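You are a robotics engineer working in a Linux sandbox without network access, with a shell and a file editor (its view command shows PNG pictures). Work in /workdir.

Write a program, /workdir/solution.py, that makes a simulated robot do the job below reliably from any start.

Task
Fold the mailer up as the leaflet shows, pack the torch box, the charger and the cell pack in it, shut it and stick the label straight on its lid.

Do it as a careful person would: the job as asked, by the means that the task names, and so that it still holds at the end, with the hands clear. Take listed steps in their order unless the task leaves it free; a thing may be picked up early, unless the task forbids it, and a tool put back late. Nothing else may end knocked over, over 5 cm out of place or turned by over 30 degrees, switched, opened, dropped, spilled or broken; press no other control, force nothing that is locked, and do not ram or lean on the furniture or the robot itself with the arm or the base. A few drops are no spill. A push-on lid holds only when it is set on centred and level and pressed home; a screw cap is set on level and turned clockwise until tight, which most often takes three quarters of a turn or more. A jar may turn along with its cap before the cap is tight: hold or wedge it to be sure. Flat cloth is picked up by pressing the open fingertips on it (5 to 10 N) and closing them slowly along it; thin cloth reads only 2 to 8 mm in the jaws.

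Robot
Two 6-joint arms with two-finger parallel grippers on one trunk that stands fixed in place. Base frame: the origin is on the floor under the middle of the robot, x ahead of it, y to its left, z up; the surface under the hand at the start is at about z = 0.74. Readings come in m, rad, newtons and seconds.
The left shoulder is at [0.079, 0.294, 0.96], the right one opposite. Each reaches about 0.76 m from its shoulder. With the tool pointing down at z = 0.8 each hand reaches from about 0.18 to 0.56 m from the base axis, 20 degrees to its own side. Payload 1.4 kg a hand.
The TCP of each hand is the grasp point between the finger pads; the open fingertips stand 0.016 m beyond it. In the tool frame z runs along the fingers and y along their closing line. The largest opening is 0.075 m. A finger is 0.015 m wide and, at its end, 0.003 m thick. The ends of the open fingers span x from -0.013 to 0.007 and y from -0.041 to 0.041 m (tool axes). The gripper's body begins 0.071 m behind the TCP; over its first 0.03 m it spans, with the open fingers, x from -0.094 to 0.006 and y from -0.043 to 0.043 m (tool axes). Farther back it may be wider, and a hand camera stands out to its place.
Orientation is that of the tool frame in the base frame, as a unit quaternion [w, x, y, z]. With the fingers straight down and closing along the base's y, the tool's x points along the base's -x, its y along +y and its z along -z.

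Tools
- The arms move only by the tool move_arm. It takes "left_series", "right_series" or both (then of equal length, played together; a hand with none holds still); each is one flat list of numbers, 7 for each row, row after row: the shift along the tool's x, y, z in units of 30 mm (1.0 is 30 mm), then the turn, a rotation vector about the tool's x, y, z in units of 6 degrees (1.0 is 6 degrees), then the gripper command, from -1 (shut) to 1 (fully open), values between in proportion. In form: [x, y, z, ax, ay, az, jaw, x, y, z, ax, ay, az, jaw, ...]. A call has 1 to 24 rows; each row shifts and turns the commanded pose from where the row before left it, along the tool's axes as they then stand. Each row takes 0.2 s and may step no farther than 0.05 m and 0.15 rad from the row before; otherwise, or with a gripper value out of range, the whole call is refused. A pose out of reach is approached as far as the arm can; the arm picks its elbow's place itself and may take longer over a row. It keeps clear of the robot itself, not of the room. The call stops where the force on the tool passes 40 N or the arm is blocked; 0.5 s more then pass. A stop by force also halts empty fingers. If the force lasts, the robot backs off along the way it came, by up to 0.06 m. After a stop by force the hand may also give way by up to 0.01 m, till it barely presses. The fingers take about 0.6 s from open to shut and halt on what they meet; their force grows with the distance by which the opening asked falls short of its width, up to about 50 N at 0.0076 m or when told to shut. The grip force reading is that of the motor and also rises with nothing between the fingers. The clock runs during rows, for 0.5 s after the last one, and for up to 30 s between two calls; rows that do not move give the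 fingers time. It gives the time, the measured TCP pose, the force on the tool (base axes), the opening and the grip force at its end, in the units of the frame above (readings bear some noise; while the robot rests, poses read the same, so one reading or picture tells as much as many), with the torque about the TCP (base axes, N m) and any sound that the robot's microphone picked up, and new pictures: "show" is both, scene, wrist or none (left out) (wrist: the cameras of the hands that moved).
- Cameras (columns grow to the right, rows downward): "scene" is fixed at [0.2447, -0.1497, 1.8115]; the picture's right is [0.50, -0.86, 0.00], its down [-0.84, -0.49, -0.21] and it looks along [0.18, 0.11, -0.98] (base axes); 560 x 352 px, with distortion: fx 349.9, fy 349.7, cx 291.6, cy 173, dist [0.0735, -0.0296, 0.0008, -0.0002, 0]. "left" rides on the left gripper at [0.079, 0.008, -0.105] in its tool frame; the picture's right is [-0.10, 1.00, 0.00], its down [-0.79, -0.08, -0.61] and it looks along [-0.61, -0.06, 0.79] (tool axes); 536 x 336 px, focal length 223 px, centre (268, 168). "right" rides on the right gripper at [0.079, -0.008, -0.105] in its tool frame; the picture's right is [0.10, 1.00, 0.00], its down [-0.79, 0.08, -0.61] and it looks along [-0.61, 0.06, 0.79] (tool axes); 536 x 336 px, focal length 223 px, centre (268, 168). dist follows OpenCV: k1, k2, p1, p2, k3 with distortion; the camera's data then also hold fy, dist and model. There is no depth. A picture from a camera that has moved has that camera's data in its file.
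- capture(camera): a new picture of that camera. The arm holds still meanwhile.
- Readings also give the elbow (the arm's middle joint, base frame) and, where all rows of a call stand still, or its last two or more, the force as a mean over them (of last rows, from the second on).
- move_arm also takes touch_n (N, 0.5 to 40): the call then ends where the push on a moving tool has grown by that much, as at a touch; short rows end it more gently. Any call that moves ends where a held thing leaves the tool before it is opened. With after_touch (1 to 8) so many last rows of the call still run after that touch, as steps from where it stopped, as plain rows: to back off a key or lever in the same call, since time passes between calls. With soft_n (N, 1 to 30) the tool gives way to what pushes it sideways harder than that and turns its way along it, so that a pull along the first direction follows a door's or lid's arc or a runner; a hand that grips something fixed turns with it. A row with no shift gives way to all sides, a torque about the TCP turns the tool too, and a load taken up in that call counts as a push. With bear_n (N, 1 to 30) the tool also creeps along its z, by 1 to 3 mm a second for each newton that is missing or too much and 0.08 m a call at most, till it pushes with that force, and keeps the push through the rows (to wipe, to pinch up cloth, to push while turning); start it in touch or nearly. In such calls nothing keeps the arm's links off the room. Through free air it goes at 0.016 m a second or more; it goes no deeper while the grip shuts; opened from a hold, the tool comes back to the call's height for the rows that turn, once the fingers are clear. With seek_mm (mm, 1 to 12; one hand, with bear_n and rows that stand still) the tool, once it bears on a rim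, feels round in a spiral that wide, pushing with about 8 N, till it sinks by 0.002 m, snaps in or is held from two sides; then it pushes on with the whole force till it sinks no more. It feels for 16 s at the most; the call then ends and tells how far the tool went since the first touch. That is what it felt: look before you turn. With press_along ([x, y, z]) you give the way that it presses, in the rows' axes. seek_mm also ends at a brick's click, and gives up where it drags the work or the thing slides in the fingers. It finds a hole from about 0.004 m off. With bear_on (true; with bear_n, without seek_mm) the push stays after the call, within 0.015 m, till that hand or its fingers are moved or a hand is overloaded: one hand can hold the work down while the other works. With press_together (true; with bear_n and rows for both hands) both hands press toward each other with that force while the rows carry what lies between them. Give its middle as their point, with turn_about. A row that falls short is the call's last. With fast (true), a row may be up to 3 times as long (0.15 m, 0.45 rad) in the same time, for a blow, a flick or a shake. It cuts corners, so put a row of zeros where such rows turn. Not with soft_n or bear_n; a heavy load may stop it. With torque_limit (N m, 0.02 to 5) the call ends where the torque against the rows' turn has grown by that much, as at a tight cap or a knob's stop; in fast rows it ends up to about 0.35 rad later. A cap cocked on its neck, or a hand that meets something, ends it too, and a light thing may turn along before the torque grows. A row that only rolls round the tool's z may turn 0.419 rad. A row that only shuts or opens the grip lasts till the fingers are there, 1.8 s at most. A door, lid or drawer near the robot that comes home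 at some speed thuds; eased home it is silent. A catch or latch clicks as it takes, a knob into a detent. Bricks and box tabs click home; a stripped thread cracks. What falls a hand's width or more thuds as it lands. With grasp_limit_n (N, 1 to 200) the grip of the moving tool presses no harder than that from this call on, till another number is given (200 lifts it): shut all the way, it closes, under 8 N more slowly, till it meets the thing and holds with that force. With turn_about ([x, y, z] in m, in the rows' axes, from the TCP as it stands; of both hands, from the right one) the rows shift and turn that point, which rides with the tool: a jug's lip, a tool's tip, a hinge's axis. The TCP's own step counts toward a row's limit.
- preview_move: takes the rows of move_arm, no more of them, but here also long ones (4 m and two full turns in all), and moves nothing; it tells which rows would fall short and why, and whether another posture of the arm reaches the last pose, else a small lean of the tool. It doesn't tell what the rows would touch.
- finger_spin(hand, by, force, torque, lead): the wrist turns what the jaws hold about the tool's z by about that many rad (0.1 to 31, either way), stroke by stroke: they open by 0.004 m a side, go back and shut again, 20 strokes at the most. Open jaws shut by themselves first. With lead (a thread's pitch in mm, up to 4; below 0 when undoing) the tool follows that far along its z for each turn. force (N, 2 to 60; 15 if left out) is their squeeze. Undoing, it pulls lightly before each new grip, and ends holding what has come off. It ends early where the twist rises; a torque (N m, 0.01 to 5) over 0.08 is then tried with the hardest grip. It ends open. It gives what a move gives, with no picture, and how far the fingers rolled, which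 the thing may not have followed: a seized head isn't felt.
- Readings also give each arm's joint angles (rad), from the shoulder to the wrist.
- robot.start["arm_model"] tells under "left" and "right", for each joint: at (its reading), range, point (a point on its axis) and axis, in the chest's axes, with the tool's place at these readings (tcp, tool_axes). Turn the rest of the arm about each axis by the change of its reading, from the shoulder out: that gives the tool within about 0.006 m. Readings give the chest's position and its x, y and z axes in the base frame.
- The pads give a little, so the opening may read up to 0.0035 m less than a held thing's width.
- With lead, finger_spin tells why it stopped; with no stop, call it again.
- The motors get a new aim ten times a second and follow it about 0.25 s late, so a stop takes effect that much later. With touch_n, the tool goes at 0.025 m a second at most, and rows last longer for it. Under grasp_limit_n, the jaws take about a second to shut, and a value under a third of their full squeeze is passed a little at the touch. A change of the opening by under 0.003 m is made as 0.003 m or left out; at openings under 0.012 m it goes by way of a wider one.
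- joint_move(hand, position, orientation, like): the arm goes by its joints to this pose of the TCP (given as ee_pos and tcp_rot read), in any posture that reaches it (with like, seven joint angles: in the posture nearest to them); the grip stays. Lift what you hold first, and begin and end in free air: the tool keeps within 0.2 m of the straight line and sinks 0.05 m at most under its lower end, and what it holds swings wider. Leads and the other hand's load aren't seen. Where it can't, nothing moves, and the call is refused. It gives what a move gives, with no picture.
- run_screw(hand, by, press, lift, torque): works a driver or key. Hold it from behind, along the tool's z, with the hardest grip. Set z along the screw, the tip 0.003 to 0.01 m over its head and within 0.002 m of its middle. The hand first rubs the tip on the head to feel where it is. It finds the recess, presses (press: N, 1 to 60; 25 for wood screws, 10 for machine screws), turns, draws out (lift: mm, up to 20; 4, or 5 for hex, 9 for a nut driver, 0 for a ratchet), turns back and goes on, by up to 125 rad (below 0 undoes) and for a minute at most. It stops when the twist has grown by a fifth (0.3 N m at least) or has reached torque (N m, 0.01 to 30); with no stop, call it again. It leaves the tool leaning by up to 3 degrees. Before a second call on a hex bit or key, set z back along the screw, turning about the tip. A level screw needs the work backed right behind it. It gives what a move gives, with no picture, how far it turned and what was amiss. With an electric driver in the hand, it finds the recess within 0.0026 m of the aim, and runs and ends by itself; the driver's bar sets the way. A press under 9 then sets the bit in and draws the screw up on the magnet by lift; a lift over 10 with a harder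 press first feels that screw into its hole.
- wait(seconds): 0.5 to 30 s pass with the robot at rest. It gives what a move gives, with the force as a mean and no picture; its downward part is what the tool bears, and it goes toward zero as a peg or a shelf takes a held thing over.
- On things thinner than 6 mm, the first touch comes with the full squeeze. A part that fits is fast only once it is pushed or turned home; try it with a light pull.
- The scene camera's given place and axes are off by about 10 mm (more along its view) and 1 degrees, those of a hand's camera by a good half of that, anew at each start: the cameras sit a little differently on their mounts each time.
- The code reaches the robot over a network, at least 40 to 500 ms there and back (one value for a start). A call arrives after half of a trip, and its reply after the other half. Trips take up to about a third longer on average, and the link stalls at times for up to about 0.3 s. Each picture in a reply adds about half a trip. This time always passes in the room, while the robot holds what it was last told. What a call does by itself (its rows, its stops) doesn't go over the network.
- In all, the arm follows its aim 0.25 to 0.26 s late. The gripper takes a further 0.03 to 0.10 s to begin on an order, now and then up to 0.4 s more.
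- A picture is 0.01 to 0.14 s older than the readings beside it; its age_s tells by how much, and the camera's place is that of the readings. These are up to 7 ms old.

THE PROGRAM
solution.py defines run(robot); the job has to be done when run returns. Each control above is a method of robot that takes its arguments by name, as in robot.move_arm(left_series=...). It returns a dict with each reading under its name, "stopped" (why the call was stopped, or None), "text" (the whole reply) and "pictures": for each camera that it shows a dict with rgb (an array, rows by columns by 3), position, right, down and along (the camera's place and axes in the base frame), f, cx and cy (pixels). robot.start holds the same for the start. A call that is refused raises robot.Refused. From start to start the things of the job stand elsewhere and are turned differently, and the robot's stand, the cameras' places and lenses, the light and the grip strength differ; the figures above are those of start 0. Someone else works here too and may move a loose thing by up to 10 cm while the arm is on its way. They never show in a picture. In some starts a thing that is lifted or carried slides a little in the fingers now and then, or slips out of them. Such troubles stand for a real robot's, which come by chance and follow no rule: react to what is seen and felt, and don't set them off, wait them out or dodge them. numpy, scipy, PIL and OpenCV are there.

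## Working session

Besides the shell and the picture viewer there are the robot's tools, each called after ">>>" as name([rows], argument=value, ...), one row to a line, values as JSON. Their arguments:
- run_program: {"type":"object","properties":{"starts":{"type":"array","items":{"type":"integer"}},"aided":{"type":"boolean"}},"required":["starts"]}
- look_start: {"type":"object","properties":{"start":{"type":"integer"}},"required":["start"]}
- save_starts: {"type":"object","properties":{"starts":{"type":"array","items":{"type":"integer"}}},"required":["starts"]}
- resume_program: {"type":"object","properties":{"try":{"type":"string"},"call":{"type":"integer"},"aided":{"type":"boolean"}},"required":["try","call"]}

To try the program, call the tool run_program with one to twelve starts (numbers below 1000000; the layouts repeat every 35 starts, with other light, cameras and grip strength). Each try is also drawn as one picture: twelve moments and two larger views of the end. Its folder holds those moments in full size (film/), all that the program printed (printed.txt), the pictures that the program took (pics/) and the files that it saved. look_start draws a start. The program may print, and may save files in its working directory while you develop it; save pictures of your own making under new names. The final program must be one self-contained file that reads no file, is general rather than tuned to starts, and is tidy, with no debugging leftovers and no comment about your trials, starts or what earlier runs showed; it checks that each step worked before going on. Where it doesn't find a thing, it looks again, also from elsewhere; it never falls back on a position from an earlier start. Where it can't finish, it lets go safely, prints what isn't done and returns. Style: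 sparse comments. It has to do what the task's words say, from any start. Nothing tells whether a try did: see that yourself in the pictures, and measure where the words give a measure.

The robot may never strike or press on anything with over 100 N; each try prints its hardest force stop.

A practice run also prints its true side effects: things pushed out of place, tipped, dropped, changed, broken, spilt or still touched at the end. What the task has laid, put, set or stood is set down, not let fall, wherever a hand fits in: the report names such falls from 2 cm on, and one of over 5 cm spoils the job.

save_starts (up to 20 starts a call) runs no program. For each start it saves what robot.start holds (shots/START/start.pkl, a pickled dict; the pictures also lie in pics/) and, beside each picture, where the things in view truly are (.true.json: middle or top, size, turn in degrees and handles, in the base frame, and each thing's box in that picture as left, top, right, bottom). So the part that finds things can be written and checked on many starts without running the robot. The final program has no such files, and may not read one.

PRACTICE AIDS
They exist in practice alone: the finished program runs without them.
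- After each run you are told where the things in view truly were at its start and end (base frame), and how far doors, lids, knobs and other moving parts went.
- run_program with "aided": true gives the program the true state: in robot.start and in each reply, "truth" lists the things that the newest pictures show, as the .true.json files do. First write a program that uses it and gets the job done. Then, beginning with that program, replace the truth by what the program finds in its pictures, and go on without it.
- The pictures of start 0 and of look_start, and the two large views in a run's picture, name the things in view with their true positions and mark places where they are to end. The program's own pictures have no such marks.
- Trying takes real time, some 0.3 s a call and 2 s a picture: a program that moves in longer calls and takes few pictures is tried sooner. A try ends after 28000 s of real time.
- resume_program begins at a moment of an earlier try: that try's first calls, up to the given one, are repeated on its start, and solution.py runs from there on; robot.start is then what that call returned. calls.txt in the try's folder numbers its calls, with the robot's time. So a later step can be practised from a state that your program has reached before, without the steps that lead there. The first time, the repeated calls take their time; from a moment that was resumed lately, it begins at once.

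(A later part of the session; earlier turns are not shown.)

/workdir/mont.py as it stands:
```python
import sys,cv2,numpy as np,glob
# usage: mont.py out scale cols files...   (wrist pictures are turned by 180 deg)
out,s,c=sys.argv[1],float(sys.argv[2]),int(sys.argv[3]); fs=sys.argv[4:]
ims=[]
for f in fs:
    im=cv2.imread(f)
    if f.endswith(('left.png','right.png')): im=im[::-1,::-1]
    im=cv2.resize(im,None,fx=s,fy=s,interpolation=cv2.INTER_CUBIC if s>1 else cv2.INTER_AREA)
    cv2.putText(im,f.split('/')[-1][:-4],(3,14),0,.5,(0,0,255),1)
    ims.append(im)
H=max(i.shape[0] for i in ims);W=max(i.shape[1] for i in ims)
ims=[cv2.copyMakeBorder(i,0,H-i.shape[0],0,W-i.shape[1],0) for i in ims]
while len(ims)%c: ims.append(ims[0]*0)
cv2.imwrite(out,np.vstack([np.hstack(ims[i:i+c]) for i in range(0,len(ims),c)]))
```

```bash
cd /workdir; cat cal1.py cal2.py dev.py rec.py m4.py m2.py m3.py mk.sh res.py resume.py stats.py pb.py pr.sh dry.py
```

```text
from dev import *
exec(open('card.py').read()); exec(open('see.py').read()); exec(open('xl.py').read().split('def log(')[0])
def camfit(s,M,spans=(24,16,10,6,4,3,3)):
    F=frames(M,{}); T0=s.T.copy(); x=np.zeros(6); piv=T0[:3,3]+T0[:3,2]*.14
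    prior=np.diag(1/vec(.012,.012,.012,.07,.07,.07)**2)
    for span in spans:
        i,X,px,n,free=s.edges(F); d,w=s.seek(px,n,free,span); g=s.slopes(X,px,n)
        J=-np.c_[g,np.cross(X-piv,g)]; dx=np.zeros(6)
        for _ in range(6):
            r=d-J@dx; sc=max(.5,span/5); W=w/(1+(r/sc)**2)**2/sc**2*.25
            H=J.T@(J*W[:,None]); dx=np.linalg.solve(H+prior,J.T@(W*d)-prior@x)
        x+=dx; s.T=shifted(T0,x,piv)
    return x,H,piv,(i,px,n,d-J@dx,w)
def draw(s,info):
    i,px,n,r,w=info; im=cv2.resize(np.uint8(s.rgb-1)[:,:,::-1].copy(),None,fx=1,fy=1)
    for p,rr,ww in zip(px,r,w): cv2.circle(im,tuple(int(round(v)) for v in p),1,(0,255,0) if ww and abs(rr)<1 else (0,0,255) if ww else (255,0,0),-1)
    return im
if __name__=='__main__':
  import time
  out={}
  for run in sys.argv[1:]:
    R=replies(run); M=trueM(R[1]) if 'mailer' in truth(R[1]) else trueM(R[0]); ims=[]; last=None; data=[]
    casts={c:colour_cast(R[0]['pictures'][c]) for c in R[0]['pictures']}
    for r in R:
        if 'time' in r: last=r
        if 'mailer' in truth(r): M=trueM(r)
        for c,p in r['pictures'].items():
            s=Shot(p,pose_of(p),casts[c]); t0=time.time()
            try: x,H,piv,info=camfit(s,M,(24,16,10,6,4,3,3) if c!='scene' else (10,6,4,3,3))
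            except Exception as e: print('fail',e); continue
            ok=(info[4]>0)&(abs(info[3])<1); 
            print(run[-7:],c[0],r['call'],'n',len(ok),ok.sum(),(info[4]>0).sum(),'med %.2f'%np.median(abs(info[3][info[4]>0])),np.round(x[:3]*1000,1),np.round(deg(x[3:]),1),'%.2fs'%(time.time()-t0)) if 0 else 0
            if c!='scene': ims.append(draw(s,info))
            data.append(dict(cam=c,given=pose_of(p),T=s.T,H=H,piv=piv,ok=ok.sum(),found=(info[4]>0).sum(),reply={k:v for k,v in last.items() if k not in('pictures','text','truth')},tag=r['tag'],info=info,M=M,picture=p))
    pickle.dump((data[0]['M'],data),open(f'v/cal_{run}.pkl','wb'))
    if run==sys.argv[1]: cv2.imwrite('v/m.png',np.vstack([np.hstack(ims[i:i+3]) for i in (2,5,8)]))
from cal1 import *
def chain(h,q):
    elbow,pitch,centre,T=links(h,q); A=rot(EZ*q[0]); R=A@rot(EY*(q[1]+q[2]+q[3]-np.pi/2))
    sh=shoulder(h)+A@vec(.02,0,0)
    P=np.array([shoulder(h),sh,elbow,pitch,centre,centre]); ax=np.array([EZ,A[:,1],A[:,1],A[:,1],R[:,2],T[:3,2]])
    mass=[(1.2,(sh+elbow)/2,1),(1.0,(elbow+pitch)/2,2),(.45,pitch,2),(.4,centre,3),(.35,apply(T,[-.044,0,-.15]),4),(.7,apply(T,[-.035,0,-.08]),5)]
    tau=np.array([sum(np.cross(c-P[j],-EZ*9.81*m)@ax[j] for m,c,k in mass if k>=j) for j in range(6)])
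    return P,ax,tau
def tool(r,h):
    w,x,y,z=r[h+'_tcp_rot']; return frame(r[h+'_ee_pos'],Rot.from_quat([x,y,z,w]).as_matrix())
def fitmodel(M,D,h,use,verbose=True):
    items=[]
    for d in D:
        T=tool(d['reply'],h); q=ik(h,T)[0]; P,ax,tau=chain(h,q)
        C=np.linalg.inv(d['H']+np.eye(6)*100)+np.diag(vec(.0007,.0007,.0007,.003,.003,.003)**2)
        items.append((d,T,q,tau,np.linalg.cholesky(np.linalg.inv(C)).T,inv(T)@d['given']))
    sig=dict(off=[.03]*6,mount=[.005]*3+[.012]*3,M=[.001,.001,.008],flex=[1e-9,.004,.004,.02,.02,.05],play=[1e-9]+[.01]*5,gain=[.02]*6,base=[.005]*3+[.01]*3,tool=[.004]*3+[.04]*3,link=[.002]*5,tilt=[.01]*4)
    keys=[k for k in sig if k in use]; S=np.concatenate([sig[k] for k in keys]); ix=np.cumsum([0]+[len(sig[k]) for k in keys])
    def un(z):
        p={k:np.zeros(len(v)) for k,v in sig.items()}; p.update({k:(z*S)[a:b] for k,a,b in zip(keys,ix,ix[1:])}); return p
    def errs(z):
        p=un(z); E=[]
        for d,T,q,tau,W,C in items:
            dq=p['off']+p['flex']*tau+p['play']*np.tanh(tau/vec(1,.5,.5,.1,.1,.03))+p['gain']*(q-vec(0,.6,1.6,.6,0,0))
            P,ax,_=chain(h,q); U=fk(h,q+dq)@inv(fk(h,q))@T
            seg=[unit(P[2]-P[1]),unit(P[3]-P[2]),unit(P[4]-P[3]),T[:3,2],ax[1]]
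            U=frame(p['link']@np.array(seg))@U
            for k,(a,pt) in enumerate(((np.cross(ax[1],EZ),P[1]),(seg[0],P[2]),(seg[1],P[3]),(seg[2],P[4]))): U=about(pt,a*p['tilt'][k])@U
            U=shifted(U,p['base'],shoulder(h))@shifted(np.eye(4),p['tool'],0*EZ)@shifted(C,p['mount'],C[:3,3])
            V=shifted(d['T'],vec(p['M'][0],p['M'][1],0,0,0,p['M'][2]),d['M'][:3,3])
            G=U@inv(V); E.append(np.r_[apply(G,d['piv'])-d['piv'],rotvec(G[:3,:3])])
        return np.array(E)
    o=least_squares(lambda z:np.r_[np.concatenate([it[4]@e for it,e in zip(items,errs(z))]),z],np.zeros(len(S)),loss='soft_l1',f_scale=2)
    E=errs(o.x); p=un(o.x)
    print(' ',h,'+'.join(keys),'cost %.0f'%o.cost,'rms mm',np.round(np.sqrt((E[:,:3]**2).mean(0))*1000,1),'deg',np.round(deg(np.sqrt((E[:,3:]**2).mean(0))),2))
    if verbose:
        for k in keys: print('      ',k,np.round(deg(p[k]),2) if k in('off','flex','play','gain') else np.round(p[k]*1000,1))
    def true(T):
        q=ik(h,T)[0]; P,ax,tau=chain(h,q); dq=p['off']+p['flex']*tau+p['play']*np.tanh(tau/vec(1,.5,.5,.1,.1,.03))+p['gain']*(q-vec(0,.6,1.6,.6,0,0))
        return shifted(fk(h,q+dq)@inv(fk(h,q))@T,p['base'],shoulder(h))
    p['true']=true
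    return p,E
if __name__=='__main__':
  for run in sys.argv[1:]:
    M,data=pickle.load(open(f'v/cal_{run}.pkl','rb')); print(run)
    for h in HANDS:
        D=[d for d in data if d['cam']==h and d['ok']>60 and d['ok']>.7*d['found'] and d['tag']!='touch']
        if len(D)<6: continue
        for use in ([],['flex'],['play'],['gain'],['base'],['flex','play']):
            fitmodel(M,D,h,['off','mount','M']+use,len(use)==2)
import json,pickle,glob,sys
from lib import *
np.set_printoptions(precision=4,suppress=True,linewidth=170)
def load(f):
    p=json.load(open(f[:-4]+'.json')); p['rgb']=cv2.imread(f)[:,:,::-1].copy()
    for k in ('position','right','down','along'): p[k]=np.array(p[k])
    return p
def camT(p):
    U,_,V=np.linalg.svd(np.c_[p['right'],p['down'],p['along']]); return frame(p['position'],U@V)
def proj(p,T,X):
    c=apply(inv(T),X); x=c[...,:2]/c[...,2:]
    if 'dist' in p:
        k1,k2,p1,p2,k3=p['dist']; r=(x**2).sum(-1,keepdims=True); a,b=x[...,:1],x[...,1:]
        x=x*(1+k1*r+k2*r*r)+np.concatenate([2*p1*a*b+p2*(r+2*a*a),p1*(r+2*b*b)+2*p2*a*b],-1)
    return x*[p['f'],p.get('fy',p['f'])]+[p['cx'],p['cy']]
def rectify(p,T,M,u0=-250,u1=250,v0=-140,v1=320,s=2,z=.003):
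    U,V=np.meshgrid(np.arange(u0,u1,1/s),np.arange(v1,v0,-1/s))
    X=apply(M,np.stack([U/1000,V/1000,U*0+z],-1)); uv=proj(p,T,X).astype(np.float32)
    return cv2.remap(p['rgb'],uv[...,0],uv[...,1],cv2.INTER_CUBIC)
def replies(run):
    out=[]
    with open(f'runs/{run}/replies.pkl','rb') as f:
        while True:
            try: r=pickle.load(f)
            except EOFError: break
            for p in r['pictures'].values(): p['rgb']=cv2.imdecode(p['rgb'],1)
            out.append(r)
    return out


import pickle, time as _time
class Recorder:
    """Development only: keeps every reply that has a picture."""
    def __init__(s, robot):
        s.r, s.n, s.Refused, s.start, s.tag = robot, 0, robot.Refused, robot.start, ''
        s.f = open('replies.pkl', 'wb')
        s.keep(robot.start)
    def keep(s, reply):
        r = {k: v for k, v in reply.items() if k != 'pictures'}
        r['pictures'] = {c: {**p, 'rgb': cv2.imencode('.png', np.asarray(p['rgb']))[1]} for c, p in reply.get('pictures', {}).items()}
        r['call'], r['tag'] = s.n, s.tag
        pickle.dump(r, s.f); s.f.flush()
        return reply
    def __getattr__(s, name):
        def call(**k):
            s.n += 1
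            return s.keep(getattr(s.r, name)(**k))
        return call

def run(robot):
    t0=_time.time()
    robot=Recorder(robot); j=g=Job(robot); L,R=HANDS
    g.travel(left=frame([.3,.45,1.0],DOWN),right=frame([.3,-.45,1.0],DOWN),show='both'); j.look()
    rng=np.random.default_rng(1)
    pts=apply(j.M,np.vstack([o for *_,o in PANELS.values()]))
    for h in HANDS:
        C=frame([.079,.008*SIDE[h],-.105],np.c_[[-.1*SIDE[h],1,0],[-.79,-.08*SIDE[h],-.61],[-.61,-.06*SIDE[h],.79]])
        good=[]
        while len(good)<150:
            T=frame([rng.uniform(.25,.52),rng.uniform(-.1,.35)*SIDE[h],rng.uniform(.8,.98)],rot(-EZ*np.pi/2)@ori(90-SIDE[h]*rng.uniform(-40,110),rng.uniform(-10,55),rng.uniform(-60,60)))
            if reach(h,T)<.04 or body(h,T,.075)[:-3,0].min()<.21: continue
            c=apply(inv(T@C),pts)
            if ((c[:,2]>0)&(abs(c[:,0]/c[:,2])<1.1)&(abs(c[:,1]/c[:,2])<.7)).mean()<.55: continue
            if j.room(h,[T],.075)[0]<.035 or body(h,T,.075)[:,0].max()>.6: continue
            good.append((ik(h,T)[0],T))
        S=[good[0]]
        while len(S)<14: S.append(max(good,key=lambda a:min(norm((a[0]-b[0])*[2,2,2,1,1,.7]) for b in S)))
        while S:
            q=ik(h,g.cmd[h])[0]; k=int(np.argmin([norm(a[0]-q) for a in S])); T=S.pop(k)[1]
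            robot.tag='view'
            g.travel(jaw=(.075,0,.04)[len(S)%3],**{h:T}); g.wait(.5); robot.capture(camera=h)
        for u,v,turn in ((-40,20,(90,10,0)),(-40,20,(90,18,-25)),(-60,20,(90,25,-50)),(-60,20,(0,28,0)),(-20,20,(0,10,35))):
            if reach(h,j.at(h,u,v,0,turn))<.01: continue
            robot.tag='go'
            g.travel(jaw=0,**{h:j.at(h,u,v,40,turn)}); j.land(h,u,v,turn); robot.tag='touch'; robot.capture(camera=h); log(g,h,j.M,turn); robot.tag='go'; j.unpin(h)
        g.travel(**{h:frame([.3,.45*SIDE[h],1.0],DOWN)},show='scene')
    print('real',_time.time()-t0,robot.n)

def run(robot):
    j=Job(robot); g=j.g; L,R=HANDS
    j.angle.update(F=88,B=88,Lo=90,Lt=90,Li=90,Ro=90,Rt=90,Ri=90,eLF=90,eLB=90,eRF=90,eRB=90,lid=90,wL=89,wR=89,tuck=89)
    j.M=frame([.425,.019,.74],rot(EZ*rad(-91))); j.things={'feeder':frame([.482,-.361,.74],rot(EZ*rad(-80)))@frame(EY*.0235)}
    j.take_label()
    j.lay_label()

def run(robot):
    j=g=Job(robot); j.look(); L,R=HANDS
    P = j.things['feeder'] @ frame(-EY * 0.0235)
    def pose(d,pitch,u,lean,back): return j.label_grip(P, -16 - d * np.cos(rad(pitch)), 75 + d * np.sin(rad(pitch)), pitch,u,lean,back)
    u=-34
    m,lean,back=max((min(reach(R,pose(d,p,u,l,b)) for d,p in ((55,18),(22,18),(35,45),(22,70),(60,88)))-abs(l)*3e-4,l,b) for b in (0,180) for l in (-25,-12,0,12,25))
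    print(m,lean,back)
    at=lambda d,p:pose(d,p,u,lean,back)
    def say(tag):
        t = truth(g.last).get('label', {})
        print(tag, np.round(apply(inv(P) @ g.pose(R), TIP) * 1000), 'c', np.round(apply(inv(P) @ g.cmd[R], TIP) * 1000), 'F', np.round(P[:3, :3].T @ g.force(R)), '%.4f' % g.width(R), [t.get(k) for k in ('centre', 'yaw', 'tilt', 'foot_top_z')])
        return t.get('foot_top_z',[0,0])[1]>.856
    g.travel(left=aside(L), right=at(55,18), jaw=0.036)
    j.settle(R, at(55,18))
    j.go(R, g.cmd[R] @ inv(at(55,18)) @ at(23,18), step=0.01, rest=1, show='wrist'); say('around')
    j.go(R, (g.cmd[R], 0), rest=5, grasp_limit_n=40, show='wrist'); say('grip')
    print(truth(g.last).get('label feeder'))
    pull=lambda p,F:forcing(R,at(24,p),-at(24,p)[:3,2]*F,TIP)
    def tries(todo):
        for p,F in todo:
            j.go(R,pull(p,F),step=.008,rest=3,show='wrist')
            if say((p,F)): return True
    if not tries([(45,3),(45,7),(70,4),(88,4),(88,8),(88,12),(88,1)]):
        return
    j.go(R,frame(EZ*.05)@g.pose(R),step=.008,show='both'); say('end')
#!/bin/bash
cat "$@" > solution.py && python -c "import ast;ast.parse(open('solution.py').read())" && echo built
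# res.py TRY CALL -> resume.py (commanded poses at that call; put it last in mk.sh)
import sys,pickle
t,c=sys.argv[1],int(sys.argv[2])
tm=float(open(f'runs/{t}/calls.txt').read().split('\n')[c-1].split()[1])
C=pickle.load(open(f'runs/{t}/cmds.pkl','rb')); e=[x for x in C if x[0]<tm+.3][-1]
print(tm,e[0]); open('resume.py','w').write('\nRESUME=%r\n'%((e[1],{k:float(v) for k,v in e[2].items()}),))

RESUME=({'left': [[0.09205805700404394, 0.9955878431979477, 0.018170322426924065, 0.3901237153132218], [0.5417562784452398, -0.03476669358110177, -0.839816296449766, 0.025425903557720474], [-0.8354791732328245, 0.0871557427476582, -0.5425665190557746, 0.8837498950856753], [0.0, 0.0, 0.0, 1.0]], 'right': [[-0.9964795198754285, 0.01121819061709952, 0.0830826014765637, 0.5018637926975836], [0.07083831368884488, 0.6426897100201722, 0.7628445909540863, -0.03666774794185395], [-0.04483859701814824, 0.7660444431189777, -0.6412218113757349, 0.775394064773066], [0.0, 0.0, 0.0, 1.0]]}, {'left': 0.072, 'right': 0.0})
import json,pickle,numpy as np
for i in range(35):
    T={}
    for c in ('scene','left','right'):
        for t in json.load(open(f'shots/{i}/pics/000_{c}.true.json'))['things']: T[t['name']]=t
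    d=pickle.load(open(f'shots/{i}/start.pkl','rb'))
    s=f'{i:2d} '
    for n in ('mailer','torch box','charger','cell pack','label'):
        t=T.get(n)
        s+= f"| {t['centre'][0]:.3f} {t['centre'][1]:6.3f} {t['centre'][2]:.3f} {t['yaw']:5.0f}" if t else '| none'+' '*20
    print(s, T['mailer']['size'],T['mailer inside']['size'])
    if i in (0,1,2,3): print([ (n,T[n]['size']) for n in ('torch box','charger','cell pack','label') if n in T])
allT={}
for i in range(35):
    for c in ('scene','left','right'):
        for t in json.load(open(f'shots/{i}/pics/000_{c}.true.json'))['things']: allT.setdefault(t['name'],[]).append((i,t))
for k,v in allT.items(): print(k,len(v),set(tuple(t.get('size',[])) for _,t in v))
for i in range(35):
    d=pickle.load(open(f'shots/{i}/start.pkl','rb'))
    print(i,d['left_ee_pos'],d['right_ee_pos'],d['pictures']['scene']['position'],d['pictures']['scene']['f'],d['pictures']['left']['f'],d['pictures']['right']['f'],d['chest position'])
# probing helper: from pb import *
import os
os.system('cat lib.py card.py world.py xl.py job.py > v/mod.py')
exec(open('v/mod.py').read())
class F0:
    start=dict(stopped=None,text='',time=0,**{h+k:v for h in ('left','right') for k,v in (('_ee_pos',[.3,.3*SIDE[h],.95]),('_tcp_rot',[0,0,1,0]),('_width',.075),('_ft_force',[0,0,0]))})
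j=Job(F0); L,R=HANDS
BOX=dict(F=88,B=88,Lo=90,Lt=90,Li=90,Ro=90,Rt=90,Ri=90,eLF=90,eLB=90,eRF=90,eRB=90)
def place(x,y,yaw=-90): j.M=frame([x,y,.74],rot(EZ*rad(yaw)))
NAMES=list(PANELS)
def info(h,T,jaw=0,skip=(),**ang):
    q,m=ik(h,T); b=body(h,T,jaw); keep=[i for i in range(len(b)-4) if i>25 or i%13>3]
    c=card_gap(b[keep],j.M,{**j.angle,**ang})
    for k in skip: c[:20-2,NAMES.index(k)]=9
    i,k=np.unravel_index(c.argmin(),c.shape)
    return 'm%.2f(q%d) tr%.0f tb%.0f %s:%d %.0f'%(m,np.argmin(np.minimum(q-Q_LO,Q_HI-q)),trunk_gap(T)*1000,((b[keep,2]-b[keep,3]).min()-.74)*1000,NAMES[k],keep[i],c.min()*1000)
def two(A,B,ja=0,jb=0): return 'gap %.0f'%(gap(body(L,A,ja),body(R,B,jb))*1000)
#!/bin/bash
# runs stdin as a probe
cat > p_.py; python p_.py; rm -f p_.py
# dry run of solution.py on a perfect robot: prints reach / clearance warnings.  usage: dry.py [x y yaw]
import sys,pickle,json,copy,importlib
from lib import *
import solution,clr
import os
CARD=os.environ.get('CARD'); ANG=eval(os.environ.get('ANG','{}'))
class Fake:
    Refused=RuntimeError
    def __init__(s,x,y,yaw):
        s.T={'left':frame([.33,.3,.95],DOWN),'right':frame([.33,-.3,.95],DOWN)}; s.j={h:.075 for h in HANDS}; s.n=0
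        s.truth=[dict(name='mailer',centre=[x,y,.741],yaw=yaw,tilt=0)]; s.truth+=[dict(name='mailer '+k,now=ANG.get(solution.SHORT[k],{'back wall':74,'front wall':74}.get(k,0))) for k in solution.SHORT]; s.truth+=[dict(name=n,centre=c,yaw=w) for n,c,w in (('torch box',[.312,.351,.753],141),('charger',[.607,.314,.751],164),('cell pack',[.316,-.254,.752],-82),('label',eval(os.environ.get('LAB','[.482,-.361,.815]')),float(os.environ.get('LYAW',-80))))]; s.start=s.rep()
    def rep(s):
        r=dict(stopped=None,text='',pictures={},truth=s.truth,time=0)
        for h in HANDS:
            x,y,z,w=Rot.from_matrix(s.T[h][:3,:3]).as_quat()
            r.update({h+'_ee_pos':s.T[h][:3,3].copy(),h+'_tcp_rot':[w,x,y,z],h+'_width':s.j[h],h+'_ft_force':[0,0,0],h+'_finger_force':0,h+'_torque':[0,0,0]})
        return r
    def move_arm(s,left_series=None,right_series=None,**k):
        s.n+=1; S={h:np.reshape(v,(-1,7)) for h,v in (('left',left_series),('right',right_series)) if v is not None}
        w=dict(gap=9,left=9,right=9,trunk=9,table=9); qq={}; hit={}
        for i in range(len(next(iter(S.values())))):
            for h,v in S.items():
                assert norm(v[i,:3])*.03<=.05 and rad(norm(v[i,3:6])*6)<=.15,'long row'
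                s.T[h]=s.T[h]@frame(v[i,:3]*.03,rot(rad(v[i,3:6]*6))); s.j[h]=(v[i,6]+1)*.0375
                q,m=ik(h,s.T[h])
                if m<w[h]: w[h]=m; qq[h]=q
                b=body(h,s.T[h],s.j[h])[[i for i in range(45) if i>25 or i%13>3]]; zt=min(apply(s.T[h],[.003,0,.016])[2]-.74,0); w['table']=min(w['table'],(b[:,2]-b[:,3]).min()-.74-zt)
                w['trunk']=min(w['trunk'],trunk_gap(s.T[h]))
            if solution.JOBS and solution.JOBS[-1].M is not None and CARD:
                J=solution.JOBS[-1]
                for h in S:
                    for kk,vv in clr.clear(h,s.T[h],s.j[h],J.M,J.angle,skip=('tip','table')).items():
                        if vv<4: hit[(h[0]+kk[0],kk[1])]=min(vv,hit.get((h[0]+kk[0],kk[1]),9))
            w['gap']=min(w['gap'],gap(*[body(h,s.T[h],s.j[h]) for h in HANDS]))
        bad={k:round(float(v),3) for k,v in w.items() if v<dict(gap=.012,trunk=.005,table=.002).get(k,.08)}
        if hit: bad['card']=clr.worst(hit,4)
        if bad:
            import traceback
            st=[f'{f.name}:{f.lineno}' for f in traceback.extract_stack() if f.filename.endswith('solution.py') and f.name not in ('play','move','play2','go','run')]
            print('!! call',s.n,st,bad,{h:np.round(q,2).tolist() for h,q in qq.items() if h in bad},file=sys.stderr)
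        return s.rep()
    def wait(s,**k): return s.rep()
    def capture(s,**k): return s.rep()
a=[float(v) for v in sys.argv[1:]] or [.40,0,-90]
import io,contextlib
f=Fake(*a)
if solution.RESUME: f.T={h:np.array(solution.RESUME[0][h]) for h in HANDS}; f.j=dict(solution.RESUME[1]); f.start=f.rep()
with contextlib.redirect_stdout(io.StringIO()): solution.run(f)
print('calls',f.n)
```

```bash
cd /workdir; ls old | tr '\n' ' '; ls runs | tail -30 | tr '\n' ' '; du -sh runs shots v; df -h . | tail -1; nproc; free -m
```

```text
card.py e1.py e10.py e11.py e12.py e13.py e14.py e2.py e3.py e4.py e5.py e6.py e7.py e8.py e9.py fitc.py fitk.py job.py job_089.py job_096.py kin0.py lib.py 074_start1 075_start1 076_start1 077_start1 078_start1 079_start1 080_start1 081_start1 082_start1 083_start1 084_start1 085_start1 086_start1 087_start1 088_start1 089_start1 090_start1 091_start1 092_start1 093_start1 094_start10 095_start9 096_start1 097_start1 097_start16 097_start22 097_start9 098_start1 098_start18 098_start26 909M	runs
84M	shots
131M	v
/dev/vda        252G  2.5G   79G   4% /
2
               total        used        free      shared  buff/cache   available
Mem:            3984         318        3458          13         433        3666
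Swap:              0           0           0
```

```bash
cd /workdir; python mont.py v/m.png 1.0 3 shots/0/pics/000_scene.png shots/4/pics/000_scene.png shots/6/pics/000_scene.png shots/11/pics/000_scene.png shots/30/pics/000_scene.png shots/31/pics/000_scene.png; python stats.py | head -39
```

```text
 0 | 0.419  0.027 0.741   -66| 0.417  0.414 0.753  -135| 0.429  0.304 0.751    -2| 0.340 -0.338 0.752   -29| 0.506 -0.351 0.815   -66 [0.196, 0.123, 0.003] [0.152, 0.096]
[('torch box', [0.04, 0.072, 0.026]), ('charger', [0.032, 0.08, 0.022]), ('cell pack', [0.036, 0.052, 0.024]), ('label', [0.095, 0.095, 0.0])]
 1 | 0.411  0.055 0.741   -83| 0.312  0.351 0.753   141| 0.607  0.314 0.751   164| 0.317 -0.252 0.752   -79| 0.479 -0.366 0.815   -77 [0.196, 0.123, 0.003] [0.152, 0.096]
[('torch box', [0.04, 0.072, 0.026]), ('charger', [0.032, 0.08, 0.022]), ('cell pack', [0.036, 0.052, 0.024]), ('label', [0.095, 0.095, 0.0])]
 2 | 0.336  0.163 0.741  -119| 0.293  0.424 0.753    32| 0.584  0.303 0.751  -155| 0.312 -0.197 0.752   -94| 0.456 -0.188 0.815  -117 [0.196, 0.123, 0.003] [0.152, 0.096]
[('torch box', [0.04, 0.072, 0.026]), ('charger', [0.032, 0.08, 0.022]), ('cell pack', [0.036, 0.052, 0.024]), ('label', [0.095, 0.095, 0.0])]
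 3 | 0.362  0.150 0.741   -92| 0.518  0.392 0.753  -113| 0.264  0.378 0.751    -3| 0.292 -0.135 0.752   -99| 0.488 -0.214 0.815   -67 [0.196, 0.123, 0.003] [0.152, 0.096]
[('torch box', [0.04, 0.072, 0.026]), ('charger', [0.032, 0.08, 0.022]), ('cell pack', [0.036, 0.052, 0.024]), ('label', [0.095, 0.095, 0.0])]
 4 | 0.496  0.150 0.741   121| 0.302  0.296 0.753   -10| 0.577  0.391 0.751   -52| 0.285 -0.137 0.752    34| 0.506 -0.225 0.815   -78 [0.196, 0.123, 0.003] [0.152, 0.096]
 5 | 0.380  0.109 0.741   -73| 0.342  0.415 0.753   -30| 0.345  0.532 0.751    94| 0.269 -0.132 0.752  -117| 0.538 -0.218 0.815   -92 [0.196, 0.123, 0.003] [0.152, 0.096]
 6 | 0.436 -0.074 0.741    82| 0.387  0.301 0.753   -88| 0.542  0.238 0.751    -8| 0.426 -0.411 0.752    -3| 0.532 -0.384 0.815   -57 [0.196, 0.123, 0.003] [0.152, 0.096]
 7 | 0.445  0.086 0.741  -103| 0.595  0.380 0.753  -136| 0.378  0.364 0.751   -20| 0.411 -0.438 0.752   168| 0.649 -0.372 0.815   -94 [0.196, 0.123, 0.003] [0.152, 0.096]
 8 | 0.306  0.085 0.741   -89| 0.360  0.394 0.753  -136| 0.475  0.293 0.751  -142| 0.406 -0.118 0.752   115| 0.318 -0.386 0.815   -84 [0.196, 0.123, 0.003] [0.152, 0.096]
 9 | 0.335  0.061 0.741   -92| 0.370  0.479 0.753   -96| 0.268  0.321 0.751   -28| 0.323 -0.251 0.752  -175| 0.483 -0.166 0.815  -111 [0.196, 0.123, 0.003] [0.152, 0.096]
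10 | 0.285  0.095 0.741   -91| 0.400  0.493 0.753    12| 0.520  0.380 0.751   -40| 0.265 -0.315 0.752   119| 0.544 -0.272 0.815   -62 [0.196, 0.123, 0.003] [0.152, 0.096]
11 | 0.429  0.041 0.741    -9| 0.506  0.418 0.753   -31| 0.261  0.222 0.751   -99| 0.256 -0.198 0.752   -74| 0.375 -0.282 0.815   -53 [0.196, 0.123, 0.003] [0.152, 0.096]
12 | 0.386 -0.015 0.741  -125| 0.362  0.207 0.753   105| 0.484  0.337 0.751    22| 0.343 -0.346 0.752  -154| 0.567 -0.434 0.815   -69 [0.196, 0.123, 0.003] [0.152, 0.096]
13 | 0.369 -0.047 0.741  -113| 0.593  0.089 0.753    47| 0.482  0.303 0.751   114| 0.375 -0.295 0.752  -172| 0.622 -0.339 0.815  -105 [0.196, 0.123, 0.003] [0.152, 0.096]
14 | 0.439  0.128 0.741  -116| 0.403  0.392 0.753   126| 0.535  0.434 0.751   -81| 0.340 -0.338 0.752   174| 0.472 -0.310 0.815   -77 [0.196, 0.123, 0.003] [0.152, 0.096]
15 | 0.263 -0.079 0.741   -82| 0.545  0.182 0.753    -3| 0.263  0.305 0.751   -11| 0.227 -0.404 0.752  -120| 0.446 -0.323 0.815  -117 [0.196, 0.123, 0.003] [0.152, 0.096]
16 | 0.432 -0.056 0.741   -93| 0.324  0.273 0.753  -104| 0.564  0.192 0.751  -156| 0.305 -0.296 0.752   119| 0.512 -0.317 0.815   -92 [0.196, 0.123, 0.003] [0.152, 0.096]
17 | 0.375  0.008 0.741  -106| 0.353  0.310 0.753    34| 0.646  0.305 0.751  -141| 0.312 -0.443 0.752   -22| 0.475 -0.364 0.815   -88 [0.196, 0.123, 0.003] [0.152, 0.096]
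18 | 0.443  0.072 0.741   -90| 0.426  0.403 0.753   162| 0.600  0.338 0.751  -118| 0.365 -0.263 0.752    63| 0.650 -0.271 0.815   -91 [0.196, 0.123, 0.003] [0.152, 0.096]
19 | 0.356  0.036 0.741  -102| 0.516  0.382 0.753  -170| 0.561  0.253 0.751   -41| 0.366 -0.346 0.752   161| 0.600 -0.276 0.815   -64 [0.196, 0.123, 0.003] [0.152, 0.096]
20 | 0.411  0.075 0.741  -109| 0.438  0.394 0.753   127| 0.570  0.343 0.751    39| 0.391 -0.290 0.752   170| 0.633 -0.290 0.815   -75 [0.196, 0.123, 0.003] [0.152, 0.096]
21 | 0.473 -0.128 0.741   -32| 0.411  0.169 0.753   -30| 0.525  0.283 0.751  -117| 0.376 -0.330 0.752    97| 0.557 -0.385 0.815   -63 [0.196, 0.123, 0.003] [0.152, 0.096]
22 | 0.443  0.151 0.741   -86| 0.313  0.396 0.753     9| 0.406  0.528 0.751   101| 0.351 -0.099 0.752   -84| 0.591 -0.223 0.815   -88 [0.196, 0.123, 0.003] [0.152, 0.096]
23 | 0.400  0.000 0.741   -78| 0.366  0.321 0.753    62| 0.657  0.221 0.751    20| 0.410 -0.389 0.752   132| 0.560 -0.304 0.815  -121 [0.196, 0.123, 0.003] [0.152, 0.096]
24 | 0.369 -0.032 0.741   -81| 0.560  0.340 0.753  -120| 0.346  0.305 0.751   153| 0.392 -0.453 0.752    84| 0.541 -0.419 0.815   -82 [0.196, 0.123, 0.003] [0.152, 0.096]
25 | 0.407 -0.080 0.741  -115| 0.319  0.243 0.753  -158| 0.519  0.248 0.751   146| 0.353 -0.361 0.752   170| 0.462 -0.406 0.815  -101 [0.196, 0.123, 0.003] [0.152, 0.096]
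26 | 0.377  0.129 0.741   -98| 0.485  0.444 0.753    34| 0.560  0.304 0.751   133| 0.507 -0.459 0.752   107| 0.482 -0.297 0.815   -98 [0.196, 0.123, 0.003] [0.152, 0.096]
27 | 0.466  0.104 0.741   -80| 0.672  0.360 0.753   -74| 0.380  0.397 0.751  -151| 0.490 -0.269 0.752     3| 0.632 -0.164 0.815   -73 [0.196, 0.123, 0.003] [0.152, 0.096]
28 | 0.341  0.147 0.741   -66| 0.294  0.414 0.753    56| 0.465  0.434 0.751   147| 0.371 -0.276 0.752    17| 0.483 -0.224 0.815   -73 [0.196, 0.123, 0.003] [0.152, 0.096]
29 | 0.450  0.014 0.741    -1| 0.375  0.447 0.753   -31| 0.524  0.383 0.751  -166| 0.271 -0.166 0.752   -99| 0.436 -0.250 0.815   -90 [0.196, 0.123, 0.003] [0.152, 0.096]
30 | 0.409  0.148 0.741   -97| 0.331  0.424 0.753   -79| 0.572  0.350 0.751    95| 0.336 -0.206 0.752   104| 0.587 -0.102 0.815  -101 [0.196, 0.123, 0.003] [0.152, 0.096]
31 | 0.265  0.117 0.741   -83| 0.315  0.471 0.753  -140| 0.402  0.433 0.751   151| 0.234 -0.168 0.752   101| 0.363 -0.217 0.815   -53 [0.196, 0.123, 0.003] [0.152, 0.096]
32 | 0.530  0.175 0.741   121| 0.393  0.468 0.753   -72| 0.498  0.554 0.751   100| 0.414 -0.220 0.752    -4| 0.556 -0.176 0.815   -56 [0.196, 0.123, 0.003] [0.152, 0.096]
33 | 0.470  0.081 0.741    48| 0.384  0.396 0.753  -162| 0.507  0.382 0.751   -53| 0.460 -0.192 0.752   169| 0.619 -0.222 0.815   -68 [0.196, 0.123, 0.003] [0.152, 0.096]
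34 | 0.403  0.088 0.741   -77| 0.482  0.350 0.753   175| 0.337  0.410 0.751   134| 0.340 -0.140 0.752   -23| 0.517 -0.201 0.815  -118 [0.196, 0.123, 0.003] [0.152, 0.096]Exception ignored on flushing sys.stdout:
BrokenPipeError: [Errno 32] Broken pipe
```

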